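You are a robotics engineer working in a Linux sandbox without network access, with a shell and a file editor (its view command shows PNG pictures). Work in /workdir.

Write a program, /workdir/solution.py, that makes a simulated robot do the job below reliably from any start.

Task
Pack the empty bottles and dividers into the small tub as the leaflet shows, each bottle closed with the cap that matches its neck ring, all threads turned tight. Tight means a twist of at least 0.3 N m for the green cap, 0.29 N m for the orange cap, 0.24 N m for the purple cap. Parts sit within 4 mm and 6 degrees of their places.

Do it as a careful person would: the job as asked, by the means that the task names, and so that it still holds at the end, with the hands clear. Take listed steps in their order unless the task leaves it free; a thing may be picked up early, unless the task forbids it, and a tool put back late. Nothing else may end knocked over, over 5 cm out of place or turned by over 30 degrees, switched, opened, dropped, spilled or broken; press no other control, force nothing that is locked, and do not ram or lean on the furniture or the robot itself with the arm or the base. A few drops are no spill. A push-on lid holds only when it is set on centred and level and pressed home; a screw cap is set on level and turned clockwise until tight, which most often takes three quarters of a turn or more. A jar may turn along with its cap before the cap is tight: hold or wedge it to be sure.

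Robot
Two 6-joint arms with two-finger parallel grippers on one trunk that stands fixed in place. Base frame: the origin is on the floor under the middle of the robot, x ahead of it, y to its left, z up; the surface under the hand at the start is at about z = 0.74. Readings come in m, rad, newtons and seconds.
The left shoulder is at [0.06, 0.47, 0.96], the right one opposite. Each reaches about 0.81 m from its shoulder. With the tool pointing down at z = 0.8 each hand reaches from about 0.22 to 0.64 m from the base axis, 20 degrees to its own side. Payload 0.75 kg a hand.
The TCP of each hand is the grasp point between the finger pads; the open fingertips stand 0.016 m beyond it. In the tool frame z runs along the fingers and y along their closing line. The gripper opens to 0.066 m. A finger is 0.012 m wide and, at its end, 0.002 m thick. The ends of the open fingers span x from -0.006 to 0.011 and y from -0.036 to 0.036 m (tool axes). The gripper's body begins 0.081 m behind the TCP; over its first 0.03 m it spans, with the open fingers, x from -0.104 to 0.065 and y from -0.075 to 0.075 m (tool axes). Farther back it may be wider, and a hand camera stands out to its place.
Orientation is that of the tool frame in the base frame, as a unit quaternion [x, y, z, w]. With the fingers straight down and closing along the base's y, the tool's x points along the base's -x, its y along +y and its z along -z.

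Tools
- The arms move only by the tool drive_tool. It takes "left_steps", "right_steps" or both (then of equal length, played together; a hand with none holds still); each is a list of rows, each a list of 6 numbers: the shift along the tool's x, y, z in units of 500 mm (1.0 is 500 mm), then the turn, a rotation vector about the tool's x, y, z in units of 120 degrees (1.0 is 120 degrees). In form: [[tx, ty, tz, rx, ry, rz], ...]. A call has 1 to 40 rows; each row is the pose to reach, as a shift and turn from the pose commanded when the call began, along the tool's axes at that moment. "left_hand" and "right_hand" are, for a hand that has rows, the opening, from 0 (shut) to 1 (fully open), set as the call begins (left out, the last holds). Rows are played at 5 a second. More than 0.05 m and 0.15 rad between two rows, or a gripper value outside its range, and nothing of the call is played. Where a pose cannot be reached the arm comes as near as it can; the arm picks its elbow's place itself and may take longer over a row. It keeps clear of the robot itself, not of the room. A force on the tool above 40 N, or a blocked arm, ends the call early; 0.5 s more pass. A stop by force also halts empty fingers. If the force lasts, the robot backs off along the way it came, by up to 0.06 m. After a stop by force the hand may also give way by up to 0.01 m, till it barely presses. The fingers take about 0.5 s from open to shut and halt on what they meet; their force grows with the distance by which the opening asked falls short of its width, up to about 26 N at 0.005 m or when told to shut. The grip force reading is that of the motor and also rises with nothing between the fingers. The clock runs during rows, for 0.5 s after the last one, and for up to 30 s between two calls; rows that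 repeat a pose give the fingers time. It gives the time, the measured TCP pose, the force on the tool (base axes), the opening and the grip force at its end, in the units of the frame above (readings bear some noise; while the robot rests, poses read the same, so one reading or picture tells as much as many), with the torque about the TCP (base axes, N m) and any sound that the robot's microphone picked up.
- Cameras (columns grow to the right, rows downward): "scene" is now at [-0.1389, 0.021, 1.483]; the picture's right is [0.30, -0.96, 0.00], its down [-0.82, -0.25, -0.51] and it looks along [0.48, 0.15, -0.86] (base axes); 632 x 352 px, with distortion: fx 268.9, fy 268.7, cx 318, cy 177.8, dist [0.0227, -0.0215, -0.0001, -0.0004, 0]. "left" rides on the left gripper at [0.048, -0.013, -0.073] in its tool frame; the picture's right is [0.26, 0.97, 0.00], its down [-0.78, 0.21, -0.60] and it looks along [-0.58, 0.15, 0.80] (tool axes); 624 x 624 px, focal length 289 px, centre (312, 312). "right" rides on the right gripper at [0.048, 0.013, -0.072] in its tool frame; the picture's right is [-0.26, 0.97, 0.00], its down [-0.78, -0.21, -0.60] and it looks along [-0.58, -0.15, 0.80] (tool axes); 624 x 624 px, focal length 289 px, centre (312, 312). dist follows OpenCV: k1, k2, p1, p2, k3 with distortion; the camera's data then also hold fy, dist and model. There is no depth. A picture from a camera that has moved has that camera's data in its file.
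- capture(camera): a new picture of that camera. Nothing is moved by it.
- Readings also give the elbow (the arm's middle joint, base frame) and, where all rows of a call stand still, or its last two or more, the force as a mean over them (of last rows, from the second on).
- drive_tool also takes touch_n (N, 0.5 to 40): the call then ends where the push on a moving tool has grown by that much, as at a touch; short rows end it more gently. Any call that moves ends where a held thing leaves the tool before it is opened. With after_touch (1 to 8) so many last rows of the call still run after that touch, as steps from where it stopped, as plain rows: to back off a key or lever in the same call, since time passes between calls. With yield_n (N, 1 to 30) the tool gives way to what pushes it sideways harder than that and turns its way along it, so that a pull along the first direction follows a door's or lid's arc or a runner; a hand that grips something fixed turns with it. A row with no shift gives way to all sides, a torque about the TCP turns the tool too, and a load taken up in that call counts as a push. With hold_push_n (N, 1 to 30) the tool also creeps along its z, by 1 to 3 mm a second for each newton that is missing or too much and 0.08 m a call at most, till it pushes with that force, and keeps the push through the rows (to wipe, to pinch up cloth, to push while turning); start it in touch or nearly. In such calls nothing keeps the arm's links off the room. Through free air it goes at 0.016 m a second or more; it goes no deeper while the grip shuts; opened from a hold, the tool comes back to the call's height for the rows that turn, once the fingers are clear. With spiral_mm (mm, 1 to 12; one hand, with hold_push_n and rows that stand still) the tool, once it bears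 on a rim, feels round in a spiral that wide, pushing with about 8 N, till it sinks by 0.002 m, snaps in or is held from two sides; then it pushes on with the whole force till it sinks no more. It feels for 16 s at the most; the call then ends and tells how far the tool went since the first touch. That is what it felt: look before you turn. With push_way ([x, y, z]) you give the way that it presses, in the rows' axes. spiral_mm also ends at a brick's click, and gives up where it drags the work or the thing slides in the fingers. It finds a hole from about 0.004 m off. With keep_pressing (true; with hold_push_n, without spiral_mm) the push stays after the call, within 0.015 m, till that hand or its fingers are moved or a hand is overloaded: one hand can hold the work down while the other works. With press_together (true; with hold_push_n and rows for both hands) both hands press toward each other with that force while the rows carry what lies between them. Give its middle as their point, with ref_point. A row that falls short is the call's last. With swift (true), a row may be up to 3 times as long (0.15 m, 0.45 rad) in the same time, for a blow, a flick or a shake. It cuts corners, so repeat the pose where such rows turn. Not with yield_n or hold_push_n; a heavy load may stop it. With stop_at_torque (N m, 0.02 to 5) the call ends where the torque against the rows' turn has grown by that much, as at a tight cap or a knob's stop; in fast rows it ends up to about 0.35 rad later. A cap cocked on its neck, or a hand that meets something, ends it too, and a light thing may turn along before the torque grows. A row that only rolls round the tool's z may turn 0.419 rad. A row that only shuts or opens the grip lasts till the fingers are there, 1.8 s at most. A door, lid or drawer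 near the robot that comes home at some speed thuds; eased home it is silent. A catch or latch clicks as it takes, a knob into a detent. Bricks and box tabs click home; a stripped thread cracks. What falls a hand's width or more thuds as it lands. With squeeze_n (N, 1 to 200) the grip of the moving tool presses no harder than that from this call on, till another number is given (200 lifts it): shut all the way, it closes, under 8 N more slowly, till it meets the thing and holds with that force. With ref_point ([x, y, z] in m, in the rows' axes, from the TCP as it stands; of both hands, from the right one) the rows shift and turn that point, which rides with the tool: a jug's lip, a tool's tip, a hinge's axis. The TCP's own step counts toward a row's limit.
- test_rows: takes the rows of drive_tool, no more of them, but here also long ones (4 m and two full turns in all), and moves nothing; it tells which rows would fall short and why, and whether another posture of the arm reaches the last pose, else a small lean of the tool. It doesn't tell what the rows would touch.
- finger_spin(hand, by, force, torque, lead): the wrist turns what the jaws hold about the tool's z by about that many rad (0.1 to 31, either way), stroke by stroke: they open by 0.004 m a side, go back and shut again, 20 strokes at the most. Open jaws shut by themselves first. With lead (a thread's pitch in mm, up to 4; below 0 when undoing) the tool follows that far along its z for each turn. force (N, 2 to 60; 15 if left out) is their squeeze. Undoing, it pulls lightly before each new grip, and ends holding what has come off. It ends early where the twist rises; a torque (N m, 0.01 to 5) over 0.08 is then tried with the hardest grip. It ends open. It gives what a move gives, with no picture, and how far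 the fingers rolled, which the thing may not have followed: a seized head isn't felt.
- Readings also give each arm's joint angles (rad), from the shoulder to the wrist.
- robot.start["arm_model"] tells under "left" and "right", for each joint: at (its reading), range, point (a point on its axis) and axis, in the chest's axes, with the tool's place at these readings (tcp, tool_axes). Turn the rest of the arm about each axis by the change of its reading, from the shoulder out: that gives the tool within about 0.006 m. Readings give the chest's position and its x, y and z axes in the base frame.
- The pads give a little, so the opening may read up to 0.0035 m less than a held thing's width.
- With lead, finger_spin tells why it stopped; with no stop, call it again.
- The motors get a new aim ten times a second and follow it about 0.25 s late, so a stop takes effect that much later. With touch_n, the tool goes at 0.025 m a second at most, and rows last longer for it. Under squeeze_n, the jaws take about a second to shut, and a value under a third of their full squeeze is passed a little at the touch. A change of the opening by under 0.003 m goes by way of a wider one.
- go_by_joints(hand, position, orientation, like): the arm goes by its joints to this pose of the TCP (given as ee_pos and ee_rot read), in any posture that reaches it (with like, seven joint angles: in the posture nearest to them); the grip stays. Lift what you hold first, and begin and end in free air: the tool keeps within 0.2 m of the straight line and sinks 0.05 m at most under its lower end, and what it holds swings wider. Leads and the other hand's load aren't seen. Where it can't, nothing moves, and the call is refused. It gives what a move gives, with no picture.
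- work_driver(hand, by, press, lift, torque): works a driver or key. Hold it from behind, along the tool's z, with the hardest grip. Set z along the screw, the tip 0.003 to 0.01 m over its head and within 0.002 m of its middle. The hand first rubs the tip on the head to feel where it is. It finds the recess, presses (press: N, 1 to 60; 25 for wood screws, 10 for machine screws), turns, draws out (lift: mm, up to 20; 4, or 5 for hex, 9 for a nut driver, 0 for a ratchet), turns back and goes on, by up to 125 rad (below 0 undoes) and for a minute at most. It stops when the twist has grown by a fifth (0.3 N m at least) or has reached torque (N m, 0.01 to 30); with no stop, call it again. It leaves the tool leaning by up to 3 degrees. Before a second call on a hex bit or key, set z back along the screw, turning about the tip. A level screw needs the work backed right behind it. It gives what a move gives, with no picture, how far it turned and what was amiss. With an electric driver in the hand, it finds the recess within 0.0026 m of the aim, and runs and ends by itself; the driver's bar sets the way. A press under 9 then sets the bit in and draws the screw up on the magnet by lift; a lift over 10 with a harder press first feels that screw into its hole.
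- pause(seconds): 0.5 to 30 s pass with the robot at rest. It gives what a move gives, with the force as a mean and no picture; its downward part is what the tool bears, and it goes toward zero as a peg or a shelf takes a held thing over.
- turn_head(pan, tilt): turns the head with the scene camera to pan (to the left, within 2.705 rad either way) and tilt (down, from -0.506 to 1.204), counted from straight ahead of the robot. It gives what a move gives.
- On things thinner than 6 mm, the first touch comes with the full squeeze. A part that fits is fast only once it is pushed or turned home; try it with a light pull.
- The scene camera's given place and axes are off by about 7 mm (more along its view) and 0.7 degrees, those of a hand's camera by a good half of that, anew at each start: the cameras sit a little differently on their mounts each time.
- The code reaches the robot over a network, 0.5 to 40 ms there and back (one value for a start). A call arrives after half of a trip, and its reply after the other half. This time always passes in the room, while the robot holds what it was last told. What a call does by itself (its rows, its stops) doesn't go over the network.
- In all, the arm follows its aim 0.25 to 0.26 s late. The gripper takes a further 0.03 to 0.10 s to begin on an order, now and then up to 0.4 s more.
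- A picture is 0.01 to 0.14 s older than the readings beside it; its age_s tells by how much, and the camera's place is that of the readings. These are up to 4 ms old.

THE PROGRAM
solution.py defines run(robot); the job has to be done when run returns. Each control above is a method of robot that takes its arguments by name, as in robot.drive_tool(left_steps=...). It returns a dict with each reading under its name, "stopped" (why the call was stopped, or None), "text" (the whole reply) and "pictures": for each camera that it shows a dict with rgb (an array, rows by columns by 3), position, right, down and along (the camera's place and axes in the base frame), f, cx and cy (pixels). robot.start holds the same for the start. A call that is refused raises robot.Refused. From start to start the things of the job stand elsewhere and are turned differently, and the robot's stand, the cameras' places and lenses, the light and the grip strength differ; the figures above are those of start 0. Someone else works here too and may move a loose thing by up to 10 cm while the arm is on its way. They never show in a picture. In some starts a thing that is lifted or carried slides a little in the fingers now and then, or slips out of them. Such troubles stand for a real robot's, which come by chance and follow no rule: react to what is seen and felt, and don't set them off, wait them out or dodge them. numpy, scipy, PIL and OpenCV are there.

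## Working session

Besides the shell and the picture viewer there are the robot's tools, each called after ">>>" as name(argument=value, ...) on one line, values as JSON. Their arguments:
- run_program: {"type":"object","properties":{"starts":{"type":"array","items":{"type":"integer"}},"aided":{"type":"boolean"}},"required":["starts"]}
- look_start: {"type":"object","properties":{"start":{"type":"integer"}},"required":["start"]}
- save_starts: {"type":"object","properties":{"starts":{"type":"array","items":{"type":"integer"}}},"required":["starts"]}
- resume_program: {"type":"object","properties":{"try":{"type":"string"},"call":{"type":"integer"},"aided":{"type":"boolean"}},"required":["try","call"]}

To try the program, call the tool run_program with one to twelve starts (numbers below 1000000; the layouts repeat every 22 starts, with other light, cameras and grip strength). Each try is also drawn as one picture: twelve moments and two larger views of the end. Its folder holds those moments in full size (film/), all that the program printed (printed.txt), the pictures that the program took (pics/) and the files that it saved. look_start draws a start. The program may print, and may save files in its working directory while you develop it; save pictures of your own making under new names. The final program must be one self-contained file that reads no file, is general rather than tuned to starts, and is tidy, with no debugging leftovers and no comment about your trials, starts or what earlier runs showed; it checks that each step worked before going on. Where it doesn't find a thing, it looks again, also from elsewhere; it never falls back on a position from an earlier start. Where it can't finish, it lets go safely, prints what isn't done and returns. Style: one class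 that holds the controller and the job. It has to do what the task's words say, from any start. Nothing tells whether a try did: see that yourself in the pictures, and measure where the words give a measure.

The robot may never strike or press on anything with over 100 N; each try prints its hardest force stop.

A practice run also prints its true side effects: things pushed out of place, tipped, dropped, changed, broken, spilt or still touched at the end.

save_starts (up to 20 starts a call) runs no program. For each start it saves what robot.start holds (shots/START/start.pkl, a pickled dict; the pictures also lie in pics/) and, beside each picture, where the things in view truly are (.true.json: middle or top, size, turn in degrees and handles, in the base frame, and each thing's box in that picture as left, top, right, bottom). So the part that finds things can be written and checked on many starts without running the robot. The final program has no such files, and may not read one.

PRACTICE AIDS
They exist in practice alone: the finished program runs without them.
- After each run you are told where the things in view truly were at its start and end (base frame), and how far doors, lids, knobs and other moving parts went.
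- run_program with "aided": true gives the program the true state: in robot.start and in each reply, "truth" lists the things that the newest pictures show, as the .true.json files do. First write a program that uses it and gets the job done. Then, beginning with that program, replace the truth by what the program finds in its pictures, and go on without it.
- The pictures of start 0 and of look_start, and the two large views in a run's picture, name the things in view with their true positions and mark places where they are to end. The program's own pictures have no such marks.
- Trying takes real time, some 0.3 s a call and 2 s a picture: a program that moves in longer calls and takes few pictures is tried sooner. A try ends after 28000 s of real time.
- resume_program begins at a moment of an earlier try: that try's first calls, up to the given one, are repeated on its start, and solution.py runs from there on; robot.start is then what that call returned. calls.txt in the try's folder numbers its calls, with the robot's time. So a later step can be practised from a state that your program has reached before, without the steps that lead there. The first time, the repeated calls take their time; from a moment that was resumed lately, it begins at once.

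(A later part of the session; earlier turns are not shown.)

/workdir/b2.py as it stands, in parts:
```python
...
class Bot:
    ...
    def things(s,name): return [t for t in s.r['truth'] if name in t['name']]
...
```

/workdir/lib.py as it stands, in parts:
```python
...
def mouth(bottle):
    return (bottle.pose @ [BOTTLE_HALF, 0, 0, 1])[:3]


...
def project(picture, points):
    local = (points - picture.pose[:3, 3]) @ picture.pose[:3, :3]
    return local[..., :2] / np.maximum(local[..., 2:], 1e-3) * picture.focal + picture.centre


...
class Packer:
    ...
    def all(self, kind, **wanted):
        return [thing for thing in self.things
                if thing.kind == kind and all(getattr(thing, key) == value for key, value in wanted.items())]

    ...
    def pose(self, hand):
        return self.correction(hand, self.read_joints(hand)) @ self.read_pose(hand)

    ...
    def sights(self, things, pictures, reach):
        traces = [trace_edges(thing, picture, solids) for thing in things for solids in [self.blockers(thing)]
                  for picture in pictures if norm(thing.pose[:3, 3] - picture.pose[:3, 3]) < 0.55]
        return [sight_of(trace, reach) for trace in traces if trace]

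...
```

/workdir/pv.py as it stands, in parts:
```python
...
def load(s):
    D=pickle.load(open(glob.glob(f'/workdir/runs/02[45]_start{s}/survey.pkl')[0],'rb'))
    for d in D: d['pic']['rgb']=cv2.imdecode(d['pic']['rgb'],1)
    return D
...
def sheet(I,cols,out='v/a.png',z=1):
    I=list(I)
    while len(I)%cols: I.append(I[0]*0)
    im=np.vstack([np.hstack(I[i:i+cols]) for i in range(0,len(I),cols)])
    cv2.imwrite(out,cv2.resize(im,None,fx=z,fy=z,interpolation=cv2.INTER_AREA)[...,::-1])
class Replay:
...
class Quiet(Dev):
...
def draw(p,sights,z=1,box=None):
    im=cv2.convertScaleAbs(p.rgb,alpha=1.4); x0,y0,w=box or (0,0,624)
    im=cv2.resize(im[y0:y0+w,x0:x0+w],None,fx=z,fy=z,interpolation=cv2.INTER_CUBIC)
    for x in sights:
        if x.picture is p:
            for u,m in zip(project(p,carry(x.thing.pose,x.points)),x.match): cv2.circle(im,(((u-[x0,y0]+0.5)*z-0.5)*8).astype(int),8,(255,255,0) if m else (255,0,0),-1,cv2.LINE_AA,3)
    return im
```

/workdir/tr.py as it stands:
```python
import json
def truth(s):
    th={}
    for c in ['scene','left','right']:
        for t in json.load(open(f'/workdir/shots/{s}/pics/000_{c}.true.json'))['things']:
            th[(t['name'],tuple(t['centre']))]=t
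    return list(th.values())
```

```bash
cd /workdir && awk -F'[][ ]' '$2>426' runs/025_start9/out.txt | grep -v "^\[[0-9]* t=[0-9.]*\] \(tighten\|lower\|candidate\)" | cut -c1-230 | head -90
```

```text
[434 t=752.0] sits bottle purple k105 [0.7157 0.9412] [-0.428 -1.959 0.4704] | err [-0.8 -4.3 0.5] tilt 0 in tub [64.0 -34.2 98.5] true [62.9 -30.7 98.0]
[434 t=752.0] checkpoint bottles call 434 cpu 44.09
[438 t=761.9] spot cap green k106 0.8889 [-0.0001822 0.3639 0 0 0 0] | err [-3.4 -1.9 0.0] tilt 0
[442 t=768.2] take right cap green width 0.0301 miss [-1.1 0.4 -1.1 0.4 5.8 -0.1]
[451 t=789.7] spot bottle green k107 0.537 [0 -2.893 -2.876 -1.939e-14 -4.292e-30 -1.176e-31] | err [-1.673 -1.856 -9.992e-13] tilt 0 in tub [-62.8 29.6 98.0] true [-64.3 30.2 98.0]
[456 t=797.3] hold 0.023 [-0.3 1.1 -6.1 8.4 4.6 -0.1] 2.259 0.00706
[458 t=797.3] spot bottle green k109 0.6885 [0 -0.8108 -0.981 -1.939e-14 -4.292e-30 -1.176e-31] | err [-2.792 -2.123 -9.992e-13] tilt 0 in tub [-63.4 28.6 98.0] true [-63.8 28.9 98.0]
[458 t=797.3] held cap green k109 0 0 [0.8333 0.6868] [0.4 -0.5 0.8 -4.5 24.7 -0.0] | err [-2.804 -1.126 -1.935] tilt 0 in tub [-59.0 30.8 250.6] true [-59.8 30.3 252.5]
[463 t=804.7] cap hover cap green k109 [1.3 -0.5 1.9 -4.5 28.0 -0.0] | err [-3.038 -1.079 -1.253] tilt 2 in tub [-63.2 27.4 205.2] true [-63.8 26.7 206.5]
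[464 t=806.2] cap down cap green k109 [-0.6 -0.5 1.2 -4.7 1.1 -2.8] | err [-3.2 -1.4 -1.7] tilt 0 in tub [-62.6 28.9 190.8] true [-62.9 28.5 192.5]
[468 t=811.5] regrip 0.0299 [0.3156 -0.1778 0.9448]
[471 t=817.2] stroke cap green k109 297.1 True [0.3154 -0.1776 0.9439] | err [-2.538 -1.543 -0.6404] tilt 0 in tub [-62.0 28.5 190.9] true [-61.9 30.4 191.5]
[477 t=826.0] regrip 0.0301 [0.315 -0.1781 0.9442]
[479 t=830.1] !! right stopped in row 5 (right hand): the torque grew by the amount asked; the commanded pose is now the measured one [close_bottles close_bottle screw roll play]
[479 t=830.1] stroke cap green k109 445.2 False [0.3149 -0.1781 0.9439] | err [-3.001 -1.059 0.3637] tilt 0 in tub [-62.7 28.3 190.9] true [-62.4 29.5 190.5]
[487 t=840.5] closed cap green k109 0.385 | err [-4.8 -1.0 -0.5] tilt 0 in tub [-63.4 28.6 188.0] true [-61.5 29.1 188.5]
[487 t=840.5] checkpoint cap0green call 487 cpu 45.15
[494 t=855.6] spot cap orange k110 0.8889 [-0.2775 0.9961 0 0 0 0] | err [-3.3 -2.1 0.0] tilt 0
[498 t=861.9] take right cap orange width 0.0299 miss [0.04699 0.1733 -0.9463 -1.618 2.823 0.9767]
[505 t=881.8] spot bottle orange k111 0.5556 [0.0 -4.0 -2.0 0.0 -0.0 -0.0] | err [-2.748 -1.128 -6.661e-13] tilt 0 in tub [-0.8 29.0 98.0] true [-0.7 29.5 98.0]
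[510 t=889.4] hold 0.0248 [-1.9 0.5 -4.5 3.9 5.1 -2.6] 3.187 0.005709
[512 t=889.4] spot bottle orange k113 0.6638 [1.11e-13 0.675 0.5565 5.107e-15 -1.751e-30 -1.429e-31] | err [-2.117 -1.522 -6.661e-13] tilt 1 in tub [0.1 29.3 98.0] true [-0.2 30.4 98.0]
[512 t=889.4] held cap orange k113 0 0 [0.8235 0.6667] [0.2 -0.8 -0.2 3.3 22.4 -0.0] | err [-2.771 -1.419 -1.615] tilt 1 in tub [5.3 30.1 251.9] true [5.6 30.8 253.5]
[516 t=895.5] cap hover cap orange k113 [0.2 -0.8 0.7 3.3 24.7 0.0] | err [-2.436 -1.303 -1.114] tilt 2 in tub [-0.1 29.6 206.4] true [-0.2 30.4 207.5]
[517 t=897.1] cap down cap orange k113 [-0.4938 0.02146 1.314 -2.751 2.83 1.359] | err [-2.61 -1.419 -1.811] tilt 1 in tub [0.6 29.1 190.7] true [0.7 30.0 192.5]
[520 t=903.2] stroke cap orange k113 303.4 True [0.3721 -0.1501 0.942] | err [-3.7 -1.3 -1.2] tilt 2 in tub [0.5 29.2 188.3] true [1.6 29.5 189.5]
[526 t=912.3] regrip 0.0301 [0.3721 -0.1499 0.9457]
[528 t=915.4] !! right stopped in row 4 (right hand): the torque grew by the amount asked; the commanded pose is now the measured one [close_bottles close_bottle screw roll play]
[528 t=915.4] stroke cap orange k113 434.7 False [0.3723 -0.1495 0.9454] | err [-2.651 -1.486 1.921] tilt 0 in tub [1.4 28.6 192.4] true [1.6 29.5 190.5]
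[538 t=928.3] closed cap orange k113 0.395 | err [-3.1 -4.4 -0.5] tilt 0 in tub [0.1 29.3 188.0] true [2.0 32.6 188.5]
[538 t=928.3] checkpoint cap0orange call 538 cpu 46.27
[546 t=944.9] spot cap purple k114 0.8889 [-0.7246 -0.6836 0 0 0 0] | err [-2.308 -1.445 0] tilt 0
[552 t=953.8] take right cap purple width 0.0301 miss [-0.2111 0.2401 -0.9107 3.174 -0.3902 1.905]
[560 t=970.0] spot bottle purple k115 0.5741 [0 -0.2179 -2.381 9.836e-15 -5.373e-30 4.77e-30] | err [-3.184 -1.98 -3.331e-13] tilt 0 in tub [64.2 28.4 98.0] true [65.1 28.6 98.0]
[564 t=976.2] hold 0.023 [-1.9 0.7 -6.6 14.7 2.6 -5.1] 1.003 0.01202
[566 t=976.2] spot bottle purple k117 0.6889 [0 1.321 -0.4529 9.836e-15 -5.373e-30 4.77e-30] | err [-2.791 -2.065 -3.331e-13] tilt 0 in tub [65.4 27.8 98.0] true [65.1 28.6 98.0]
[566 t=976.2] held cap purple k117 0 0 [0.8333 0.6524] [1.6 -0.5 1.1 0.3 -18.5 0.0] | err [-2.759 -1.554 -1.327] tilt 0 in tub [64.3 30.0 252.2] true [63.7 30.4 253.5]
[571 t=983.7] cap hover cap purple k117 [1.6 -0.5 2.0 0.3 -20.4 0.0] | err [-2.217 -1.915 -1.462] tilt 1 in tub [66.0 27.6 206.0] true [65.5 29.5 207.5]
[572 t=985.2] cap down cap purple k117 [-1.2 -0.1 1.2 -5.7 5.7 1.1] | err [-2.278 -1.931 -1.665] tilt 0 in tub [66.8 27.2 190.8] true [66.4 29.0 192.5]
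[576 t=990.2] regrip 0.0299 [0.4311 -0.1224 0.9447]
[579 t=996.2] stroke cap purple k117 297.2 True [0.4324 -0.1228 0.9442] | err [-2.554 -2.765 -0.2816] tilt 0 in tub [67.1 26.1 191.2] true [66.8 29.7 191.5]
[585 t=1004.7] regrip 0.0301 [0.4326 -0.1221 0.9437]
[586 t=1008.1] !! right stopped in row 6 (right hand): the torque grew by the amount asked; the commanded pose is now the measured one [close_bottles close_bottle screw roll play]
[586 t=1008.1] stroke cap purple k117 395.1 False [0.4318 -0.1228 0.9434] | err [-2.251 -2.901 -0.05897] tilt 0 in tub [66.4 26.3 190.4] true [65.9 30.2 190.5]
[608 t=1031.8] closed cap purple k117 0.34 | err [-0.5624 -0.1067 -0.5] tilt 0 in tub [65.6 27.6 188.0] true [62.3 29.7 188.5]
[608 t=1031.8] checkpoint cap0purple call 608 cpu 47.74
[614 t=1043.5] spot tub small k118 0.9143 [1.0 -3.4 0.0 0.0 0.0 0.9] | err [-1.935 -2.395 0] tilt 0 yaw 0.1987
[618 t=1056.5] steered tub small k118 [0.001273 0.0008036 1.7] [-1.5 0.7 -1.9 -6.3 2.8 20.7] | err [-5.9 -1.4 0.0] tilt 0 yaw -62.8
[621 t=1061.3] spot tub small k119 0.3571 [11.4 8.0 0.0 -0.0 -0.0 -4.7] | err [-17.6 4.4 0.0] tilt 0 yaw 33.33
[621 t=1061.3] station [0.3907 -0.1778 1.56] [0.385 -0.175 0.4538] 118.3 2.036
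[623 t=1063.8] spot tub small k120 0.9091 [-0.8905 0.1599 0 0 0 0.9723] | err [-1.516 -1.664 0] tilt 0 yaw -0.5889
[627 t=1076.7] steered tub small k120 [-0.005654 0.002775 1.7] [-0.7 -1.2 -2.5 -7.3 4.9 15.0] | err [5.5 -6.7 0.0] tilt 0 yaw -62.59
[630 t=1081.6] spot tub small k121 0.25 [0.5 9.5 0.0 0.0 0.0 12.8] | err [0.5 -13.4 0.0] tilt 0 yaw 35.55
[630 t=1081.6] station [0.3833 -0.1724 2.649] [0.385 -0.175 0.4538] 88.72 0.9468
[632 t=1084.0] spot tub small k122 0.8108 [-0.455 -0.1252 0 0 0 2.149] | err [-1.254 -0.5533 0] tilt 0 yaw -0.122
[635 t=1094.2] steered tub small k122 [0.001714 -0.002552 0.9468] [-0.3 0.9 0.8 5.6 -2.8 11.9] | err [-2.3 7.4 0.0] tilt 0 yaw -24.12
[638 t=1099.3] spot tub small k123 0.2424 [7.3 11.0 0.0 0.0 0.0 -45.3] | err [-2.3 -9.2 0.0] tilt 0 yaw 27.53
[638 t=1099.3] station [0.3253 -0.1747 3.061] [0.385 -0.175 0.4538] 33.78 0.5346
[640 t=1101.6] spot tub small k124 0.6667 [-0.3 0.2 0.0 0.0 0.0 11.3] | err [-60.4 4.1 0.0] tilt 0 yaw 0.01521
[643 t=1110.5] steered tub small k124 [0.05969 -0.000349 0.5346] [1.4 0.7 -1.6 2.5 0.4 6.5] | err [-96.4 8.1 0.0] tilt 0 yaw -11.98
[646 t=1115.4] spot tub small k125 0.2778 [-8.9 5.3 0.0 0.0 0.0 6.5] | err [-26.4 7.0 0.0] tilt 0 yaw 19.02
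[646 t=1115.4] station [0.4805 -0.1744 -3.01] [0.385 -0.175 0.4538] 103.8 0.3219
[648 t=1117.7] spot tub small k126 0.6176 [1.845 -0.05241 0 0 0 0.5188] | err [56.7 8.4 0.0] tilt 0 yaw -0.4126
[651 t=1126.7] steered tub small k126 [-0.09553 -0.0005982 0.3219] [-2.8 -2.0 -4.2 -10.0 12.1 8.3] | err [119.7 10.4 0.0] tilt 0 yaw -18.41
[654 t=1131.6] spot tub small k127 0.6857 [4.4 -3.6 0.0 0.0 0.0 -6.4] | err [18.6 11.1 0.0] tilt 0 yaw -0.3398
[654 t=1131.6] station [0.3776 -0.1739 -2.694] [0.385 -0.175 0.4538] 0.2404 0.00593
[654 t=1131.6] aside cap green [0.3117 0.2043 0] [0.306 -0.005 0] 4.336
[658 t=1140.6] spot cap green k128 0.8889 [-0.6163 0.8898 0 0 0 0] | err [0.1064 -0.8366 0] tilt 0
[667 t=1153.6] take left cap green width 0.0299 miss [-1.3 1.9 0.4 6.7 1.0 -5.9]
[670 t=1158.6] held cap green k129 0 0 [0.8333] [-2.4 0.7 1.6 0.8 15.1 0.0] | err [-1.071 0.2519 -1.339] tilt 1
[675 t=1166.5] spot cap green k130 0.8889 [4.4 -4.1 0.0 0.0 0.0 0.0] | err [-1.588 -1.12 0] tilt 0
[679 t=1178.0] spot cap green k131 0.8889 [0.3284 0.3224 0 0 0 0] | err [-1.259 -0.7977 0] tilt 0
[682 t=1182.9] take right cap green width 0.0299 miss [-0.4052 -0.1637 0.2874 -1.326 2.72 -1.688]
[688 t=1196.8] spot bottle green k132 0.2222 [0.0 4.2 -9.4 0.0 -0.0 0.0] | err [27.8 5.2 0.0] tilt 0 in tub [-74.1 -20.0 98.0] true [-68.6 -28.9 98.0]
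[688 t=1196.8] find again bottle green tub
[699 t=1215.0] spot tub small k135 0.7143 [10.6 0.8 0.0 0.0 0.0 5.1] | err [9.4 5.8 0.0] tilt 0 yaw -0.04982
[699 t=1215.0] spot bottle green k135 0.56 [0.0 -16.0 -2.7 0.0 0.0 -0.0] | err [-2.8 -0.6987 1.11e-13] tilt 0 in tub [-54.7 -28.4 98.0] true [-68.6 -28.9 98.0]
[705 t=1223.2] spot bottle green k136 0.6296 [0 -0.3691 -0.7303 1.554e-14 3.433e-30 -3e-31] | err [-2.86 -1.515 1.11e-13] tilt 0 in tub [-54.3 -27.7 98.0] true [-68.6 -28.9 98.0]
[708 t=1228.4] hold 0.0242 [0.4 1.3 -6.5 16.7 1.7 -3.3] 6.81 0.0022
[712 t=1235.1] spot bottle green k138 0.6049 [0 -0.6996 -1.116 1.554e-14 3.433e-30 -3e-31] | err [-2.077 -1.814 1.11e-13] tilt 0 in tub [-53.6 -26.7 98.0] true [-67.3 -28.4 98.0]
[712 t=1235.1] held cap green k138 0 0 [0.8235 0.6014] [0.8 -0.7 -0.1 -3.3 -11.7 0.0] | err [-2.296 -1.97 -1.221] tilt 1 in tub [-53.3 -26.6 251.3] true [-67.3 -28.4 252.5]
[715 t=1239.7] cap hover cap green k138 [1.3 -0.7 -0.3 -3.3 -8.9 -0.0] | err [-2.125 -1.845 -1.639] tilt 1 in tub [-53.5 -26.7 205.9] true [-67.3 -28.4 207.5]
[716 t=1241.2] cap down cap green k138 [-0.6 -0.4 1.1 -5.7 1.4 1.0] | err [-2.422 -1.22 -1.547] tilt 0 in tub [-54.4 -26.9 191.0] true [-68.2 -28.0 192.5]
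[719 t=1246.4] stroke cap green k138 289.3 True [0.405 -0.133 0.9409] | err [-3.063 -1.646 -1.249] tilt 0 in tub [-53.6 -26.8 188.3] true [-68.2 -28.0 189.5]
[725 t=1255.4] regrip 0.0301 [0.405 -0.1323 0.9448]
[726 t=1258.0] !! right stopped in row 6 (right hand): the torque grew by the amount asked; the commanded pose is now the measured one [close_bottles close_bottle screw roll play]
[726 t=1258.0] stroke cap green k138 387 False [0.4048 -0.132 0.9446] | err [-2.179 -1.985 2.143] tilt 0 in tub [-53.4 -26.6 191.6] true [-67.3 -28.4 189.5]
[760 t=1292.9] closed cap green k138 0.515 | err [-1.1 -3.7 -0.5] tilt 0 in tub [-53.6 -26.7 188.0] true [-67.2 -30.6 188.5]
[760 t=1292.9] checkpoint cap1green call 760 cpu 52.48
[760 t=1292.9] aside cap orange [0.3686 0.3598 0] [0.306 -0.005 0] 4.647
```

```bash
cd /workdir && cat > rp.py <<'E'
# offline replay of recorded fits
import pickle,sys,copy
from pv import *
def records(folder):
    R=[]
    with open(f'/workdir/runs/{folder}/fits.pkl','rb') as f:
        while True:
            try: R.append(pickle.load(f))
            except EOFError: return R
def setup(folder,r,start=0):
    b=Quiet(Replay(start)); b.record=False; b.things=r['things']; b.arm=r['arm']; b.true=r['truth']; b.tub=b.all('tub')[0]
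    for t,p in zip(b.things,r['before']): t.after=t.pose; t.pose=p
    P=[]
    for m in r['pictures']:
        p=SimpleNamespace(**m); p.rgb=cv2.imread(f'/workdir/runs/{folder}/k{p.id:03d}.jpg')[...,::-1].copy(); p.free=(cv2.imread(f'/workdir/runs/{folder}/k{p.id:03d}.png',0)>0).astype(np.uint8); P.append(p)
    return b,[b.things[i] for i in r['index']],P
E
cat > v1.py <<'E'
from rp import *
f=sys.argv[1]; ids=list(map(int,sys.argv[2].split(','))); cols=int(sys.argv[3]); z=float(sys.argv[4])
I=[cv2.convertScaleAbs(cv2.imread(f'runs/{f}/k{i:03d}.jpg')[::-1,::-1,::-1],alpha=1.2) for i in ids]
sheet(I,cols,z=z)
E
python3 v1.py 025_start9 118,119,121,123,125,127 3 0.85
```

```text
(no output)
```

View /workdir/v/a.png

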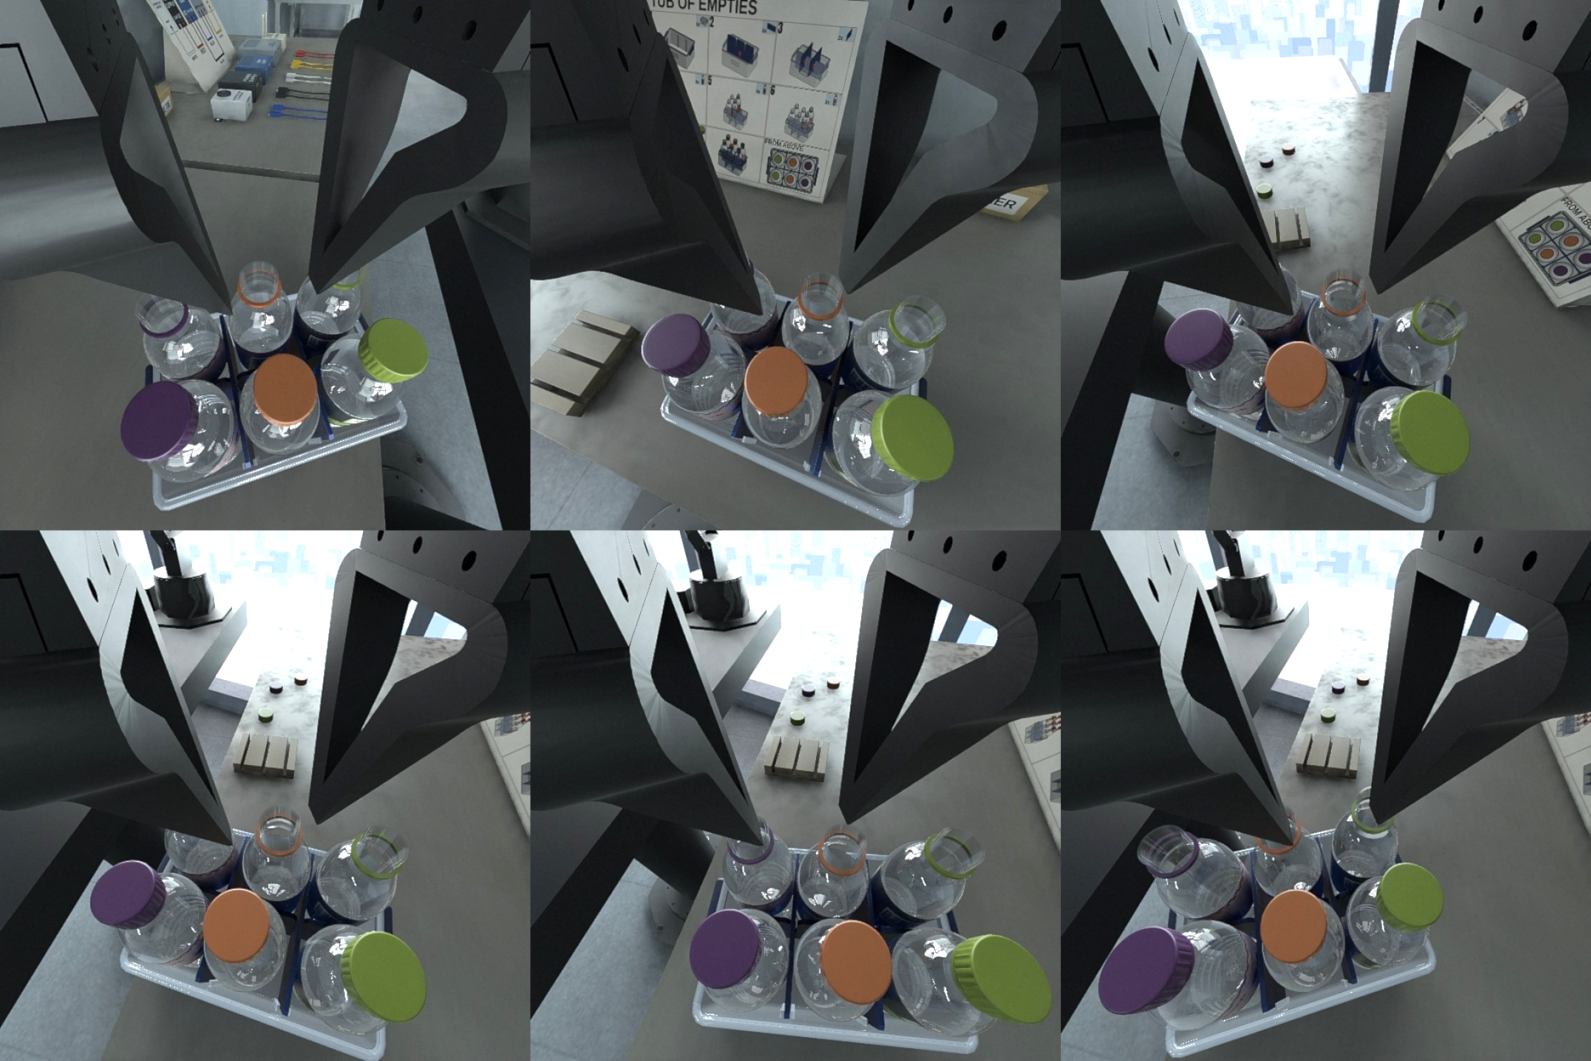

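```bash
cd /workdir && grep tighten runs/025_start9/out.txt | awk '{printf "%s(%s %s|%s) ", $1,$4,$5,$6} END{print ""}' | cut -c1-2600; echo; awk -F'[][ ]' '$2>760' runs/025_start9/out.txt | grep -v "^\[[0-9]* t=[0-9.]*\] \(tighten\|lower\|candidate\)" | cut -c1-200 | sed -n '6,14p'; for s in 0 4 5; do grep "sits\|find again" -A0 runs/025_start$s/out.txt | cut -c1-200; done
```

```text
[481(0.07 0.07|0.12) [483(0.44 0.43|-0.21) [530(0.31 0.26|-0.15) [532(0.39 0.32|-0.23) [534(0.44 0.45|-0.29) [588(0.35 0.34|-0.24) [590(0.24 0.23|-0.11) [592(0.16 0.15|-0.05) [594(0.19 0.19|-0.09) [596(0.21 0.17|-0.08) [598(0.23 0.19|-0.16) [600(0.27 0.28|-0.13) [602(0.32 0.31|-0.2) [604(0.41 0.37|-0.26) [728(0.22 0.21|-0.07) [730(0.14 0.11|-0.04) [732(0.16 0.13|-0.08) [734(0.17 0.09|-0.04) [736(0.14 0.15|-0.01) [738(0.16 0.13|-0.07) [740(0.24 0.21|-0.13) [742(0.33 0.25|-0.12) [744(0.35 0.27|-0.17) [746(0.31 0.24|-0.24) [748(0.22 0.16|-0.13) [750(0.28 0.21|-0.19) [752(0.36 0.33|-0.24) [754(0.43 0.37|-0.24) [756(0.57 0.56|-0.39) 

[791 t=1349.1] take right cap orange width 0.0299 miss [-0.7527 0.3535 0.7757 2.144 0.1667 -1.651]
[798 t=1366.9] spot bottle orange k143 0.4074 [0.0 5.1 6.3 -0.0 -0.0 0.0] | err [15.8 21.6 0.0] tilt 0 in tub [-15.0 -41.5 98.0] true [-2.4 -30.0 98.0]
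[798 t=1366.9] find again bottle orange tub
[813 t=1390.4] spot tub small k146 0.6803 [-0.5 0.7 0.0 0.0 0.0 -8.8] | err [10.2 5.3 0.0] tilt 0 yaw -0.5512
[813 t=1390.4] spot bottle orange k146 0.2867 [0.0 4.9 0.1 -0.0 -0.0 0.0] | err [19.2 15.6 0.0] tilt 0 in tub [-14.7 -35.4 98.0] true [-2.4 -30.0 98.0]
[813 t=1390.4] Traceback (most recent call last):
RuntimeError: a orange bottle is nowhere to be seen
[820 t=1410.9] cpu 54.37
[204 t=366.1] sits divider long k51 [0.7115 0.9739] [1.297 0.5095 0.3221] | err [2.717 -2.162 0.3221] tilt 0 in tub [1.4 -0.2 52.3] true [1.4 0.4 52.0]
--
[240 t=421.9] sits divider short k58 [0.313 0.9068] [-1.23 1.574 1.34] | err [0.2794 1.761 1.34] tilt 0 in tub [32.3 2.0 53.3] true [32.2 0.4 52.0]
[240 t=421.9] find again divider short lost
[182 t=343.7] sits divider long k48 [0.6433 0.9661] [0.8678 -1.197 -1.899] | err [-0.4104 0.3631 -1.899] tilt 0 in tub [-1.3 0.7 50.1] true [0.0 0.0 52.0]
--
[225 t=410.4] sits divider short k57 [0.7016 0.9457] [-0.6 -0.9 -6.9] | err [-2.2 -0.1 -6.9] tilt 0 in tub [32.7 1.1 45.1] true [32.6 -0.2 52.0]
--
[257 t=462.8] sits divider short k64 [0.5 0.9658] [0.7465 -0.4671 0.5342] | err [-1.366 0.826 0.5342] tilt 0 in tub [-33.5 0.1 52.5] true [-32.6 0.2 52.0]
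[257 t=462.8] find again divider short lost
[183 t=343.3] sits divider long k45 [0.7151 0.9774] [-1.242 -1.435 0.2346] | err [-2.1 -3.9 0.2] tilt 0 in tub [-1.8 -0.7 52.2] true [-1.4 -0.4 52.0]
--
[210 t=388.2] sits divider short k52 [0.3853 0.9435] [-7.9 4.0 6.7] | err [-7.5 3.3 6.7] tilt 0 in tub [27.8 7.4 58.7] true [32.2 0.4 52.0]
[210 t=388.2] find again divider short lost
```

```bash
cd /workdir && cat > v2.py <<'E'
from rp import *
# v2.py folder id,id,.. kind cols zoom : draws the final outlines of the last fit that used each picture
f=sys.argv[1]; ids=list(map(int,sys.argv[2].split(','))); kind=sys.argv[3]; cols=int(sys.argv[4]); w=int(sys.argv[5]); I=[]
R=records(f)
for i in ids:
    r=[r for r in R if i in [p['id'] for p in r['pictures']] and any(r['things'][k].kind==kind for k in r['index'])][-1]
    b,T,P=setup(f,r); T=[t for t in T if t.kind==kind]; p=[p for p in P if p.id==i][0]
    for t in b.things: t.pose=t.after
    S=b.sights(T,[p],0.0012); t=T[0]
    c=project(p,mouth(t)-0.012*Z if kind=='bottle' else t.pose[:3,3]); x0,y0=np.clip(c-w/2,0,624-w).astype(int)
    I.append(draw(p,S,520/w,(x0,y0,w))[::-1,::-1][:519,:519])
sheet(I,cols)
E
python3 v2.py 025_start9 107,108,109,111,112,113 bottle 3 200
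```

```text
(no output)
```

View /workdir/v/a.png

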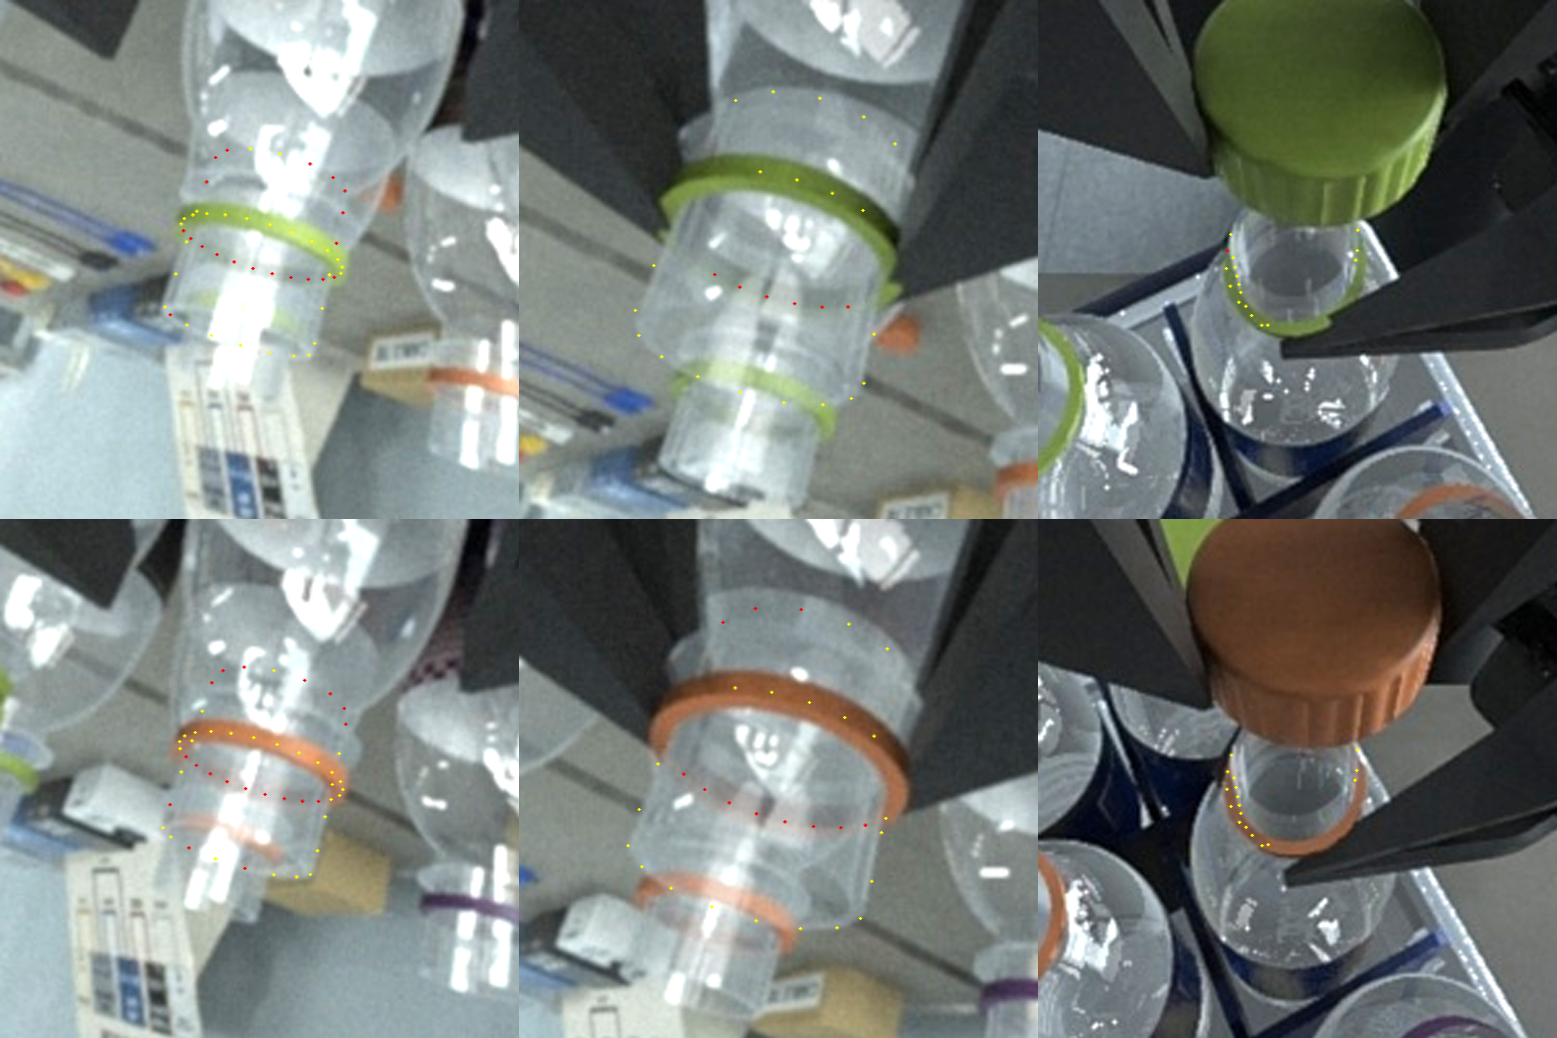

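```bash
cd /workdir && python3 v2.py 025_start0 57,58 divider 2 360 && cp v/a.png v/b1.png && python3 v2.py 025_start5 51,52 divider 2 360 && cp v/a.png v/b2.png && python3 v2.py 025_start4 63,64 divider 2 360 && python3 -c "
import cv2,numpy as np
A=[cv2.imread(f'v/{n}.png') for n in ('b1','b2','a')]
cv2.imwrite('v/a.png',np.hstack([np.vstack([a[:,:519],a[:,519:]]) for a in A]))"
```

```text
(no output)
```

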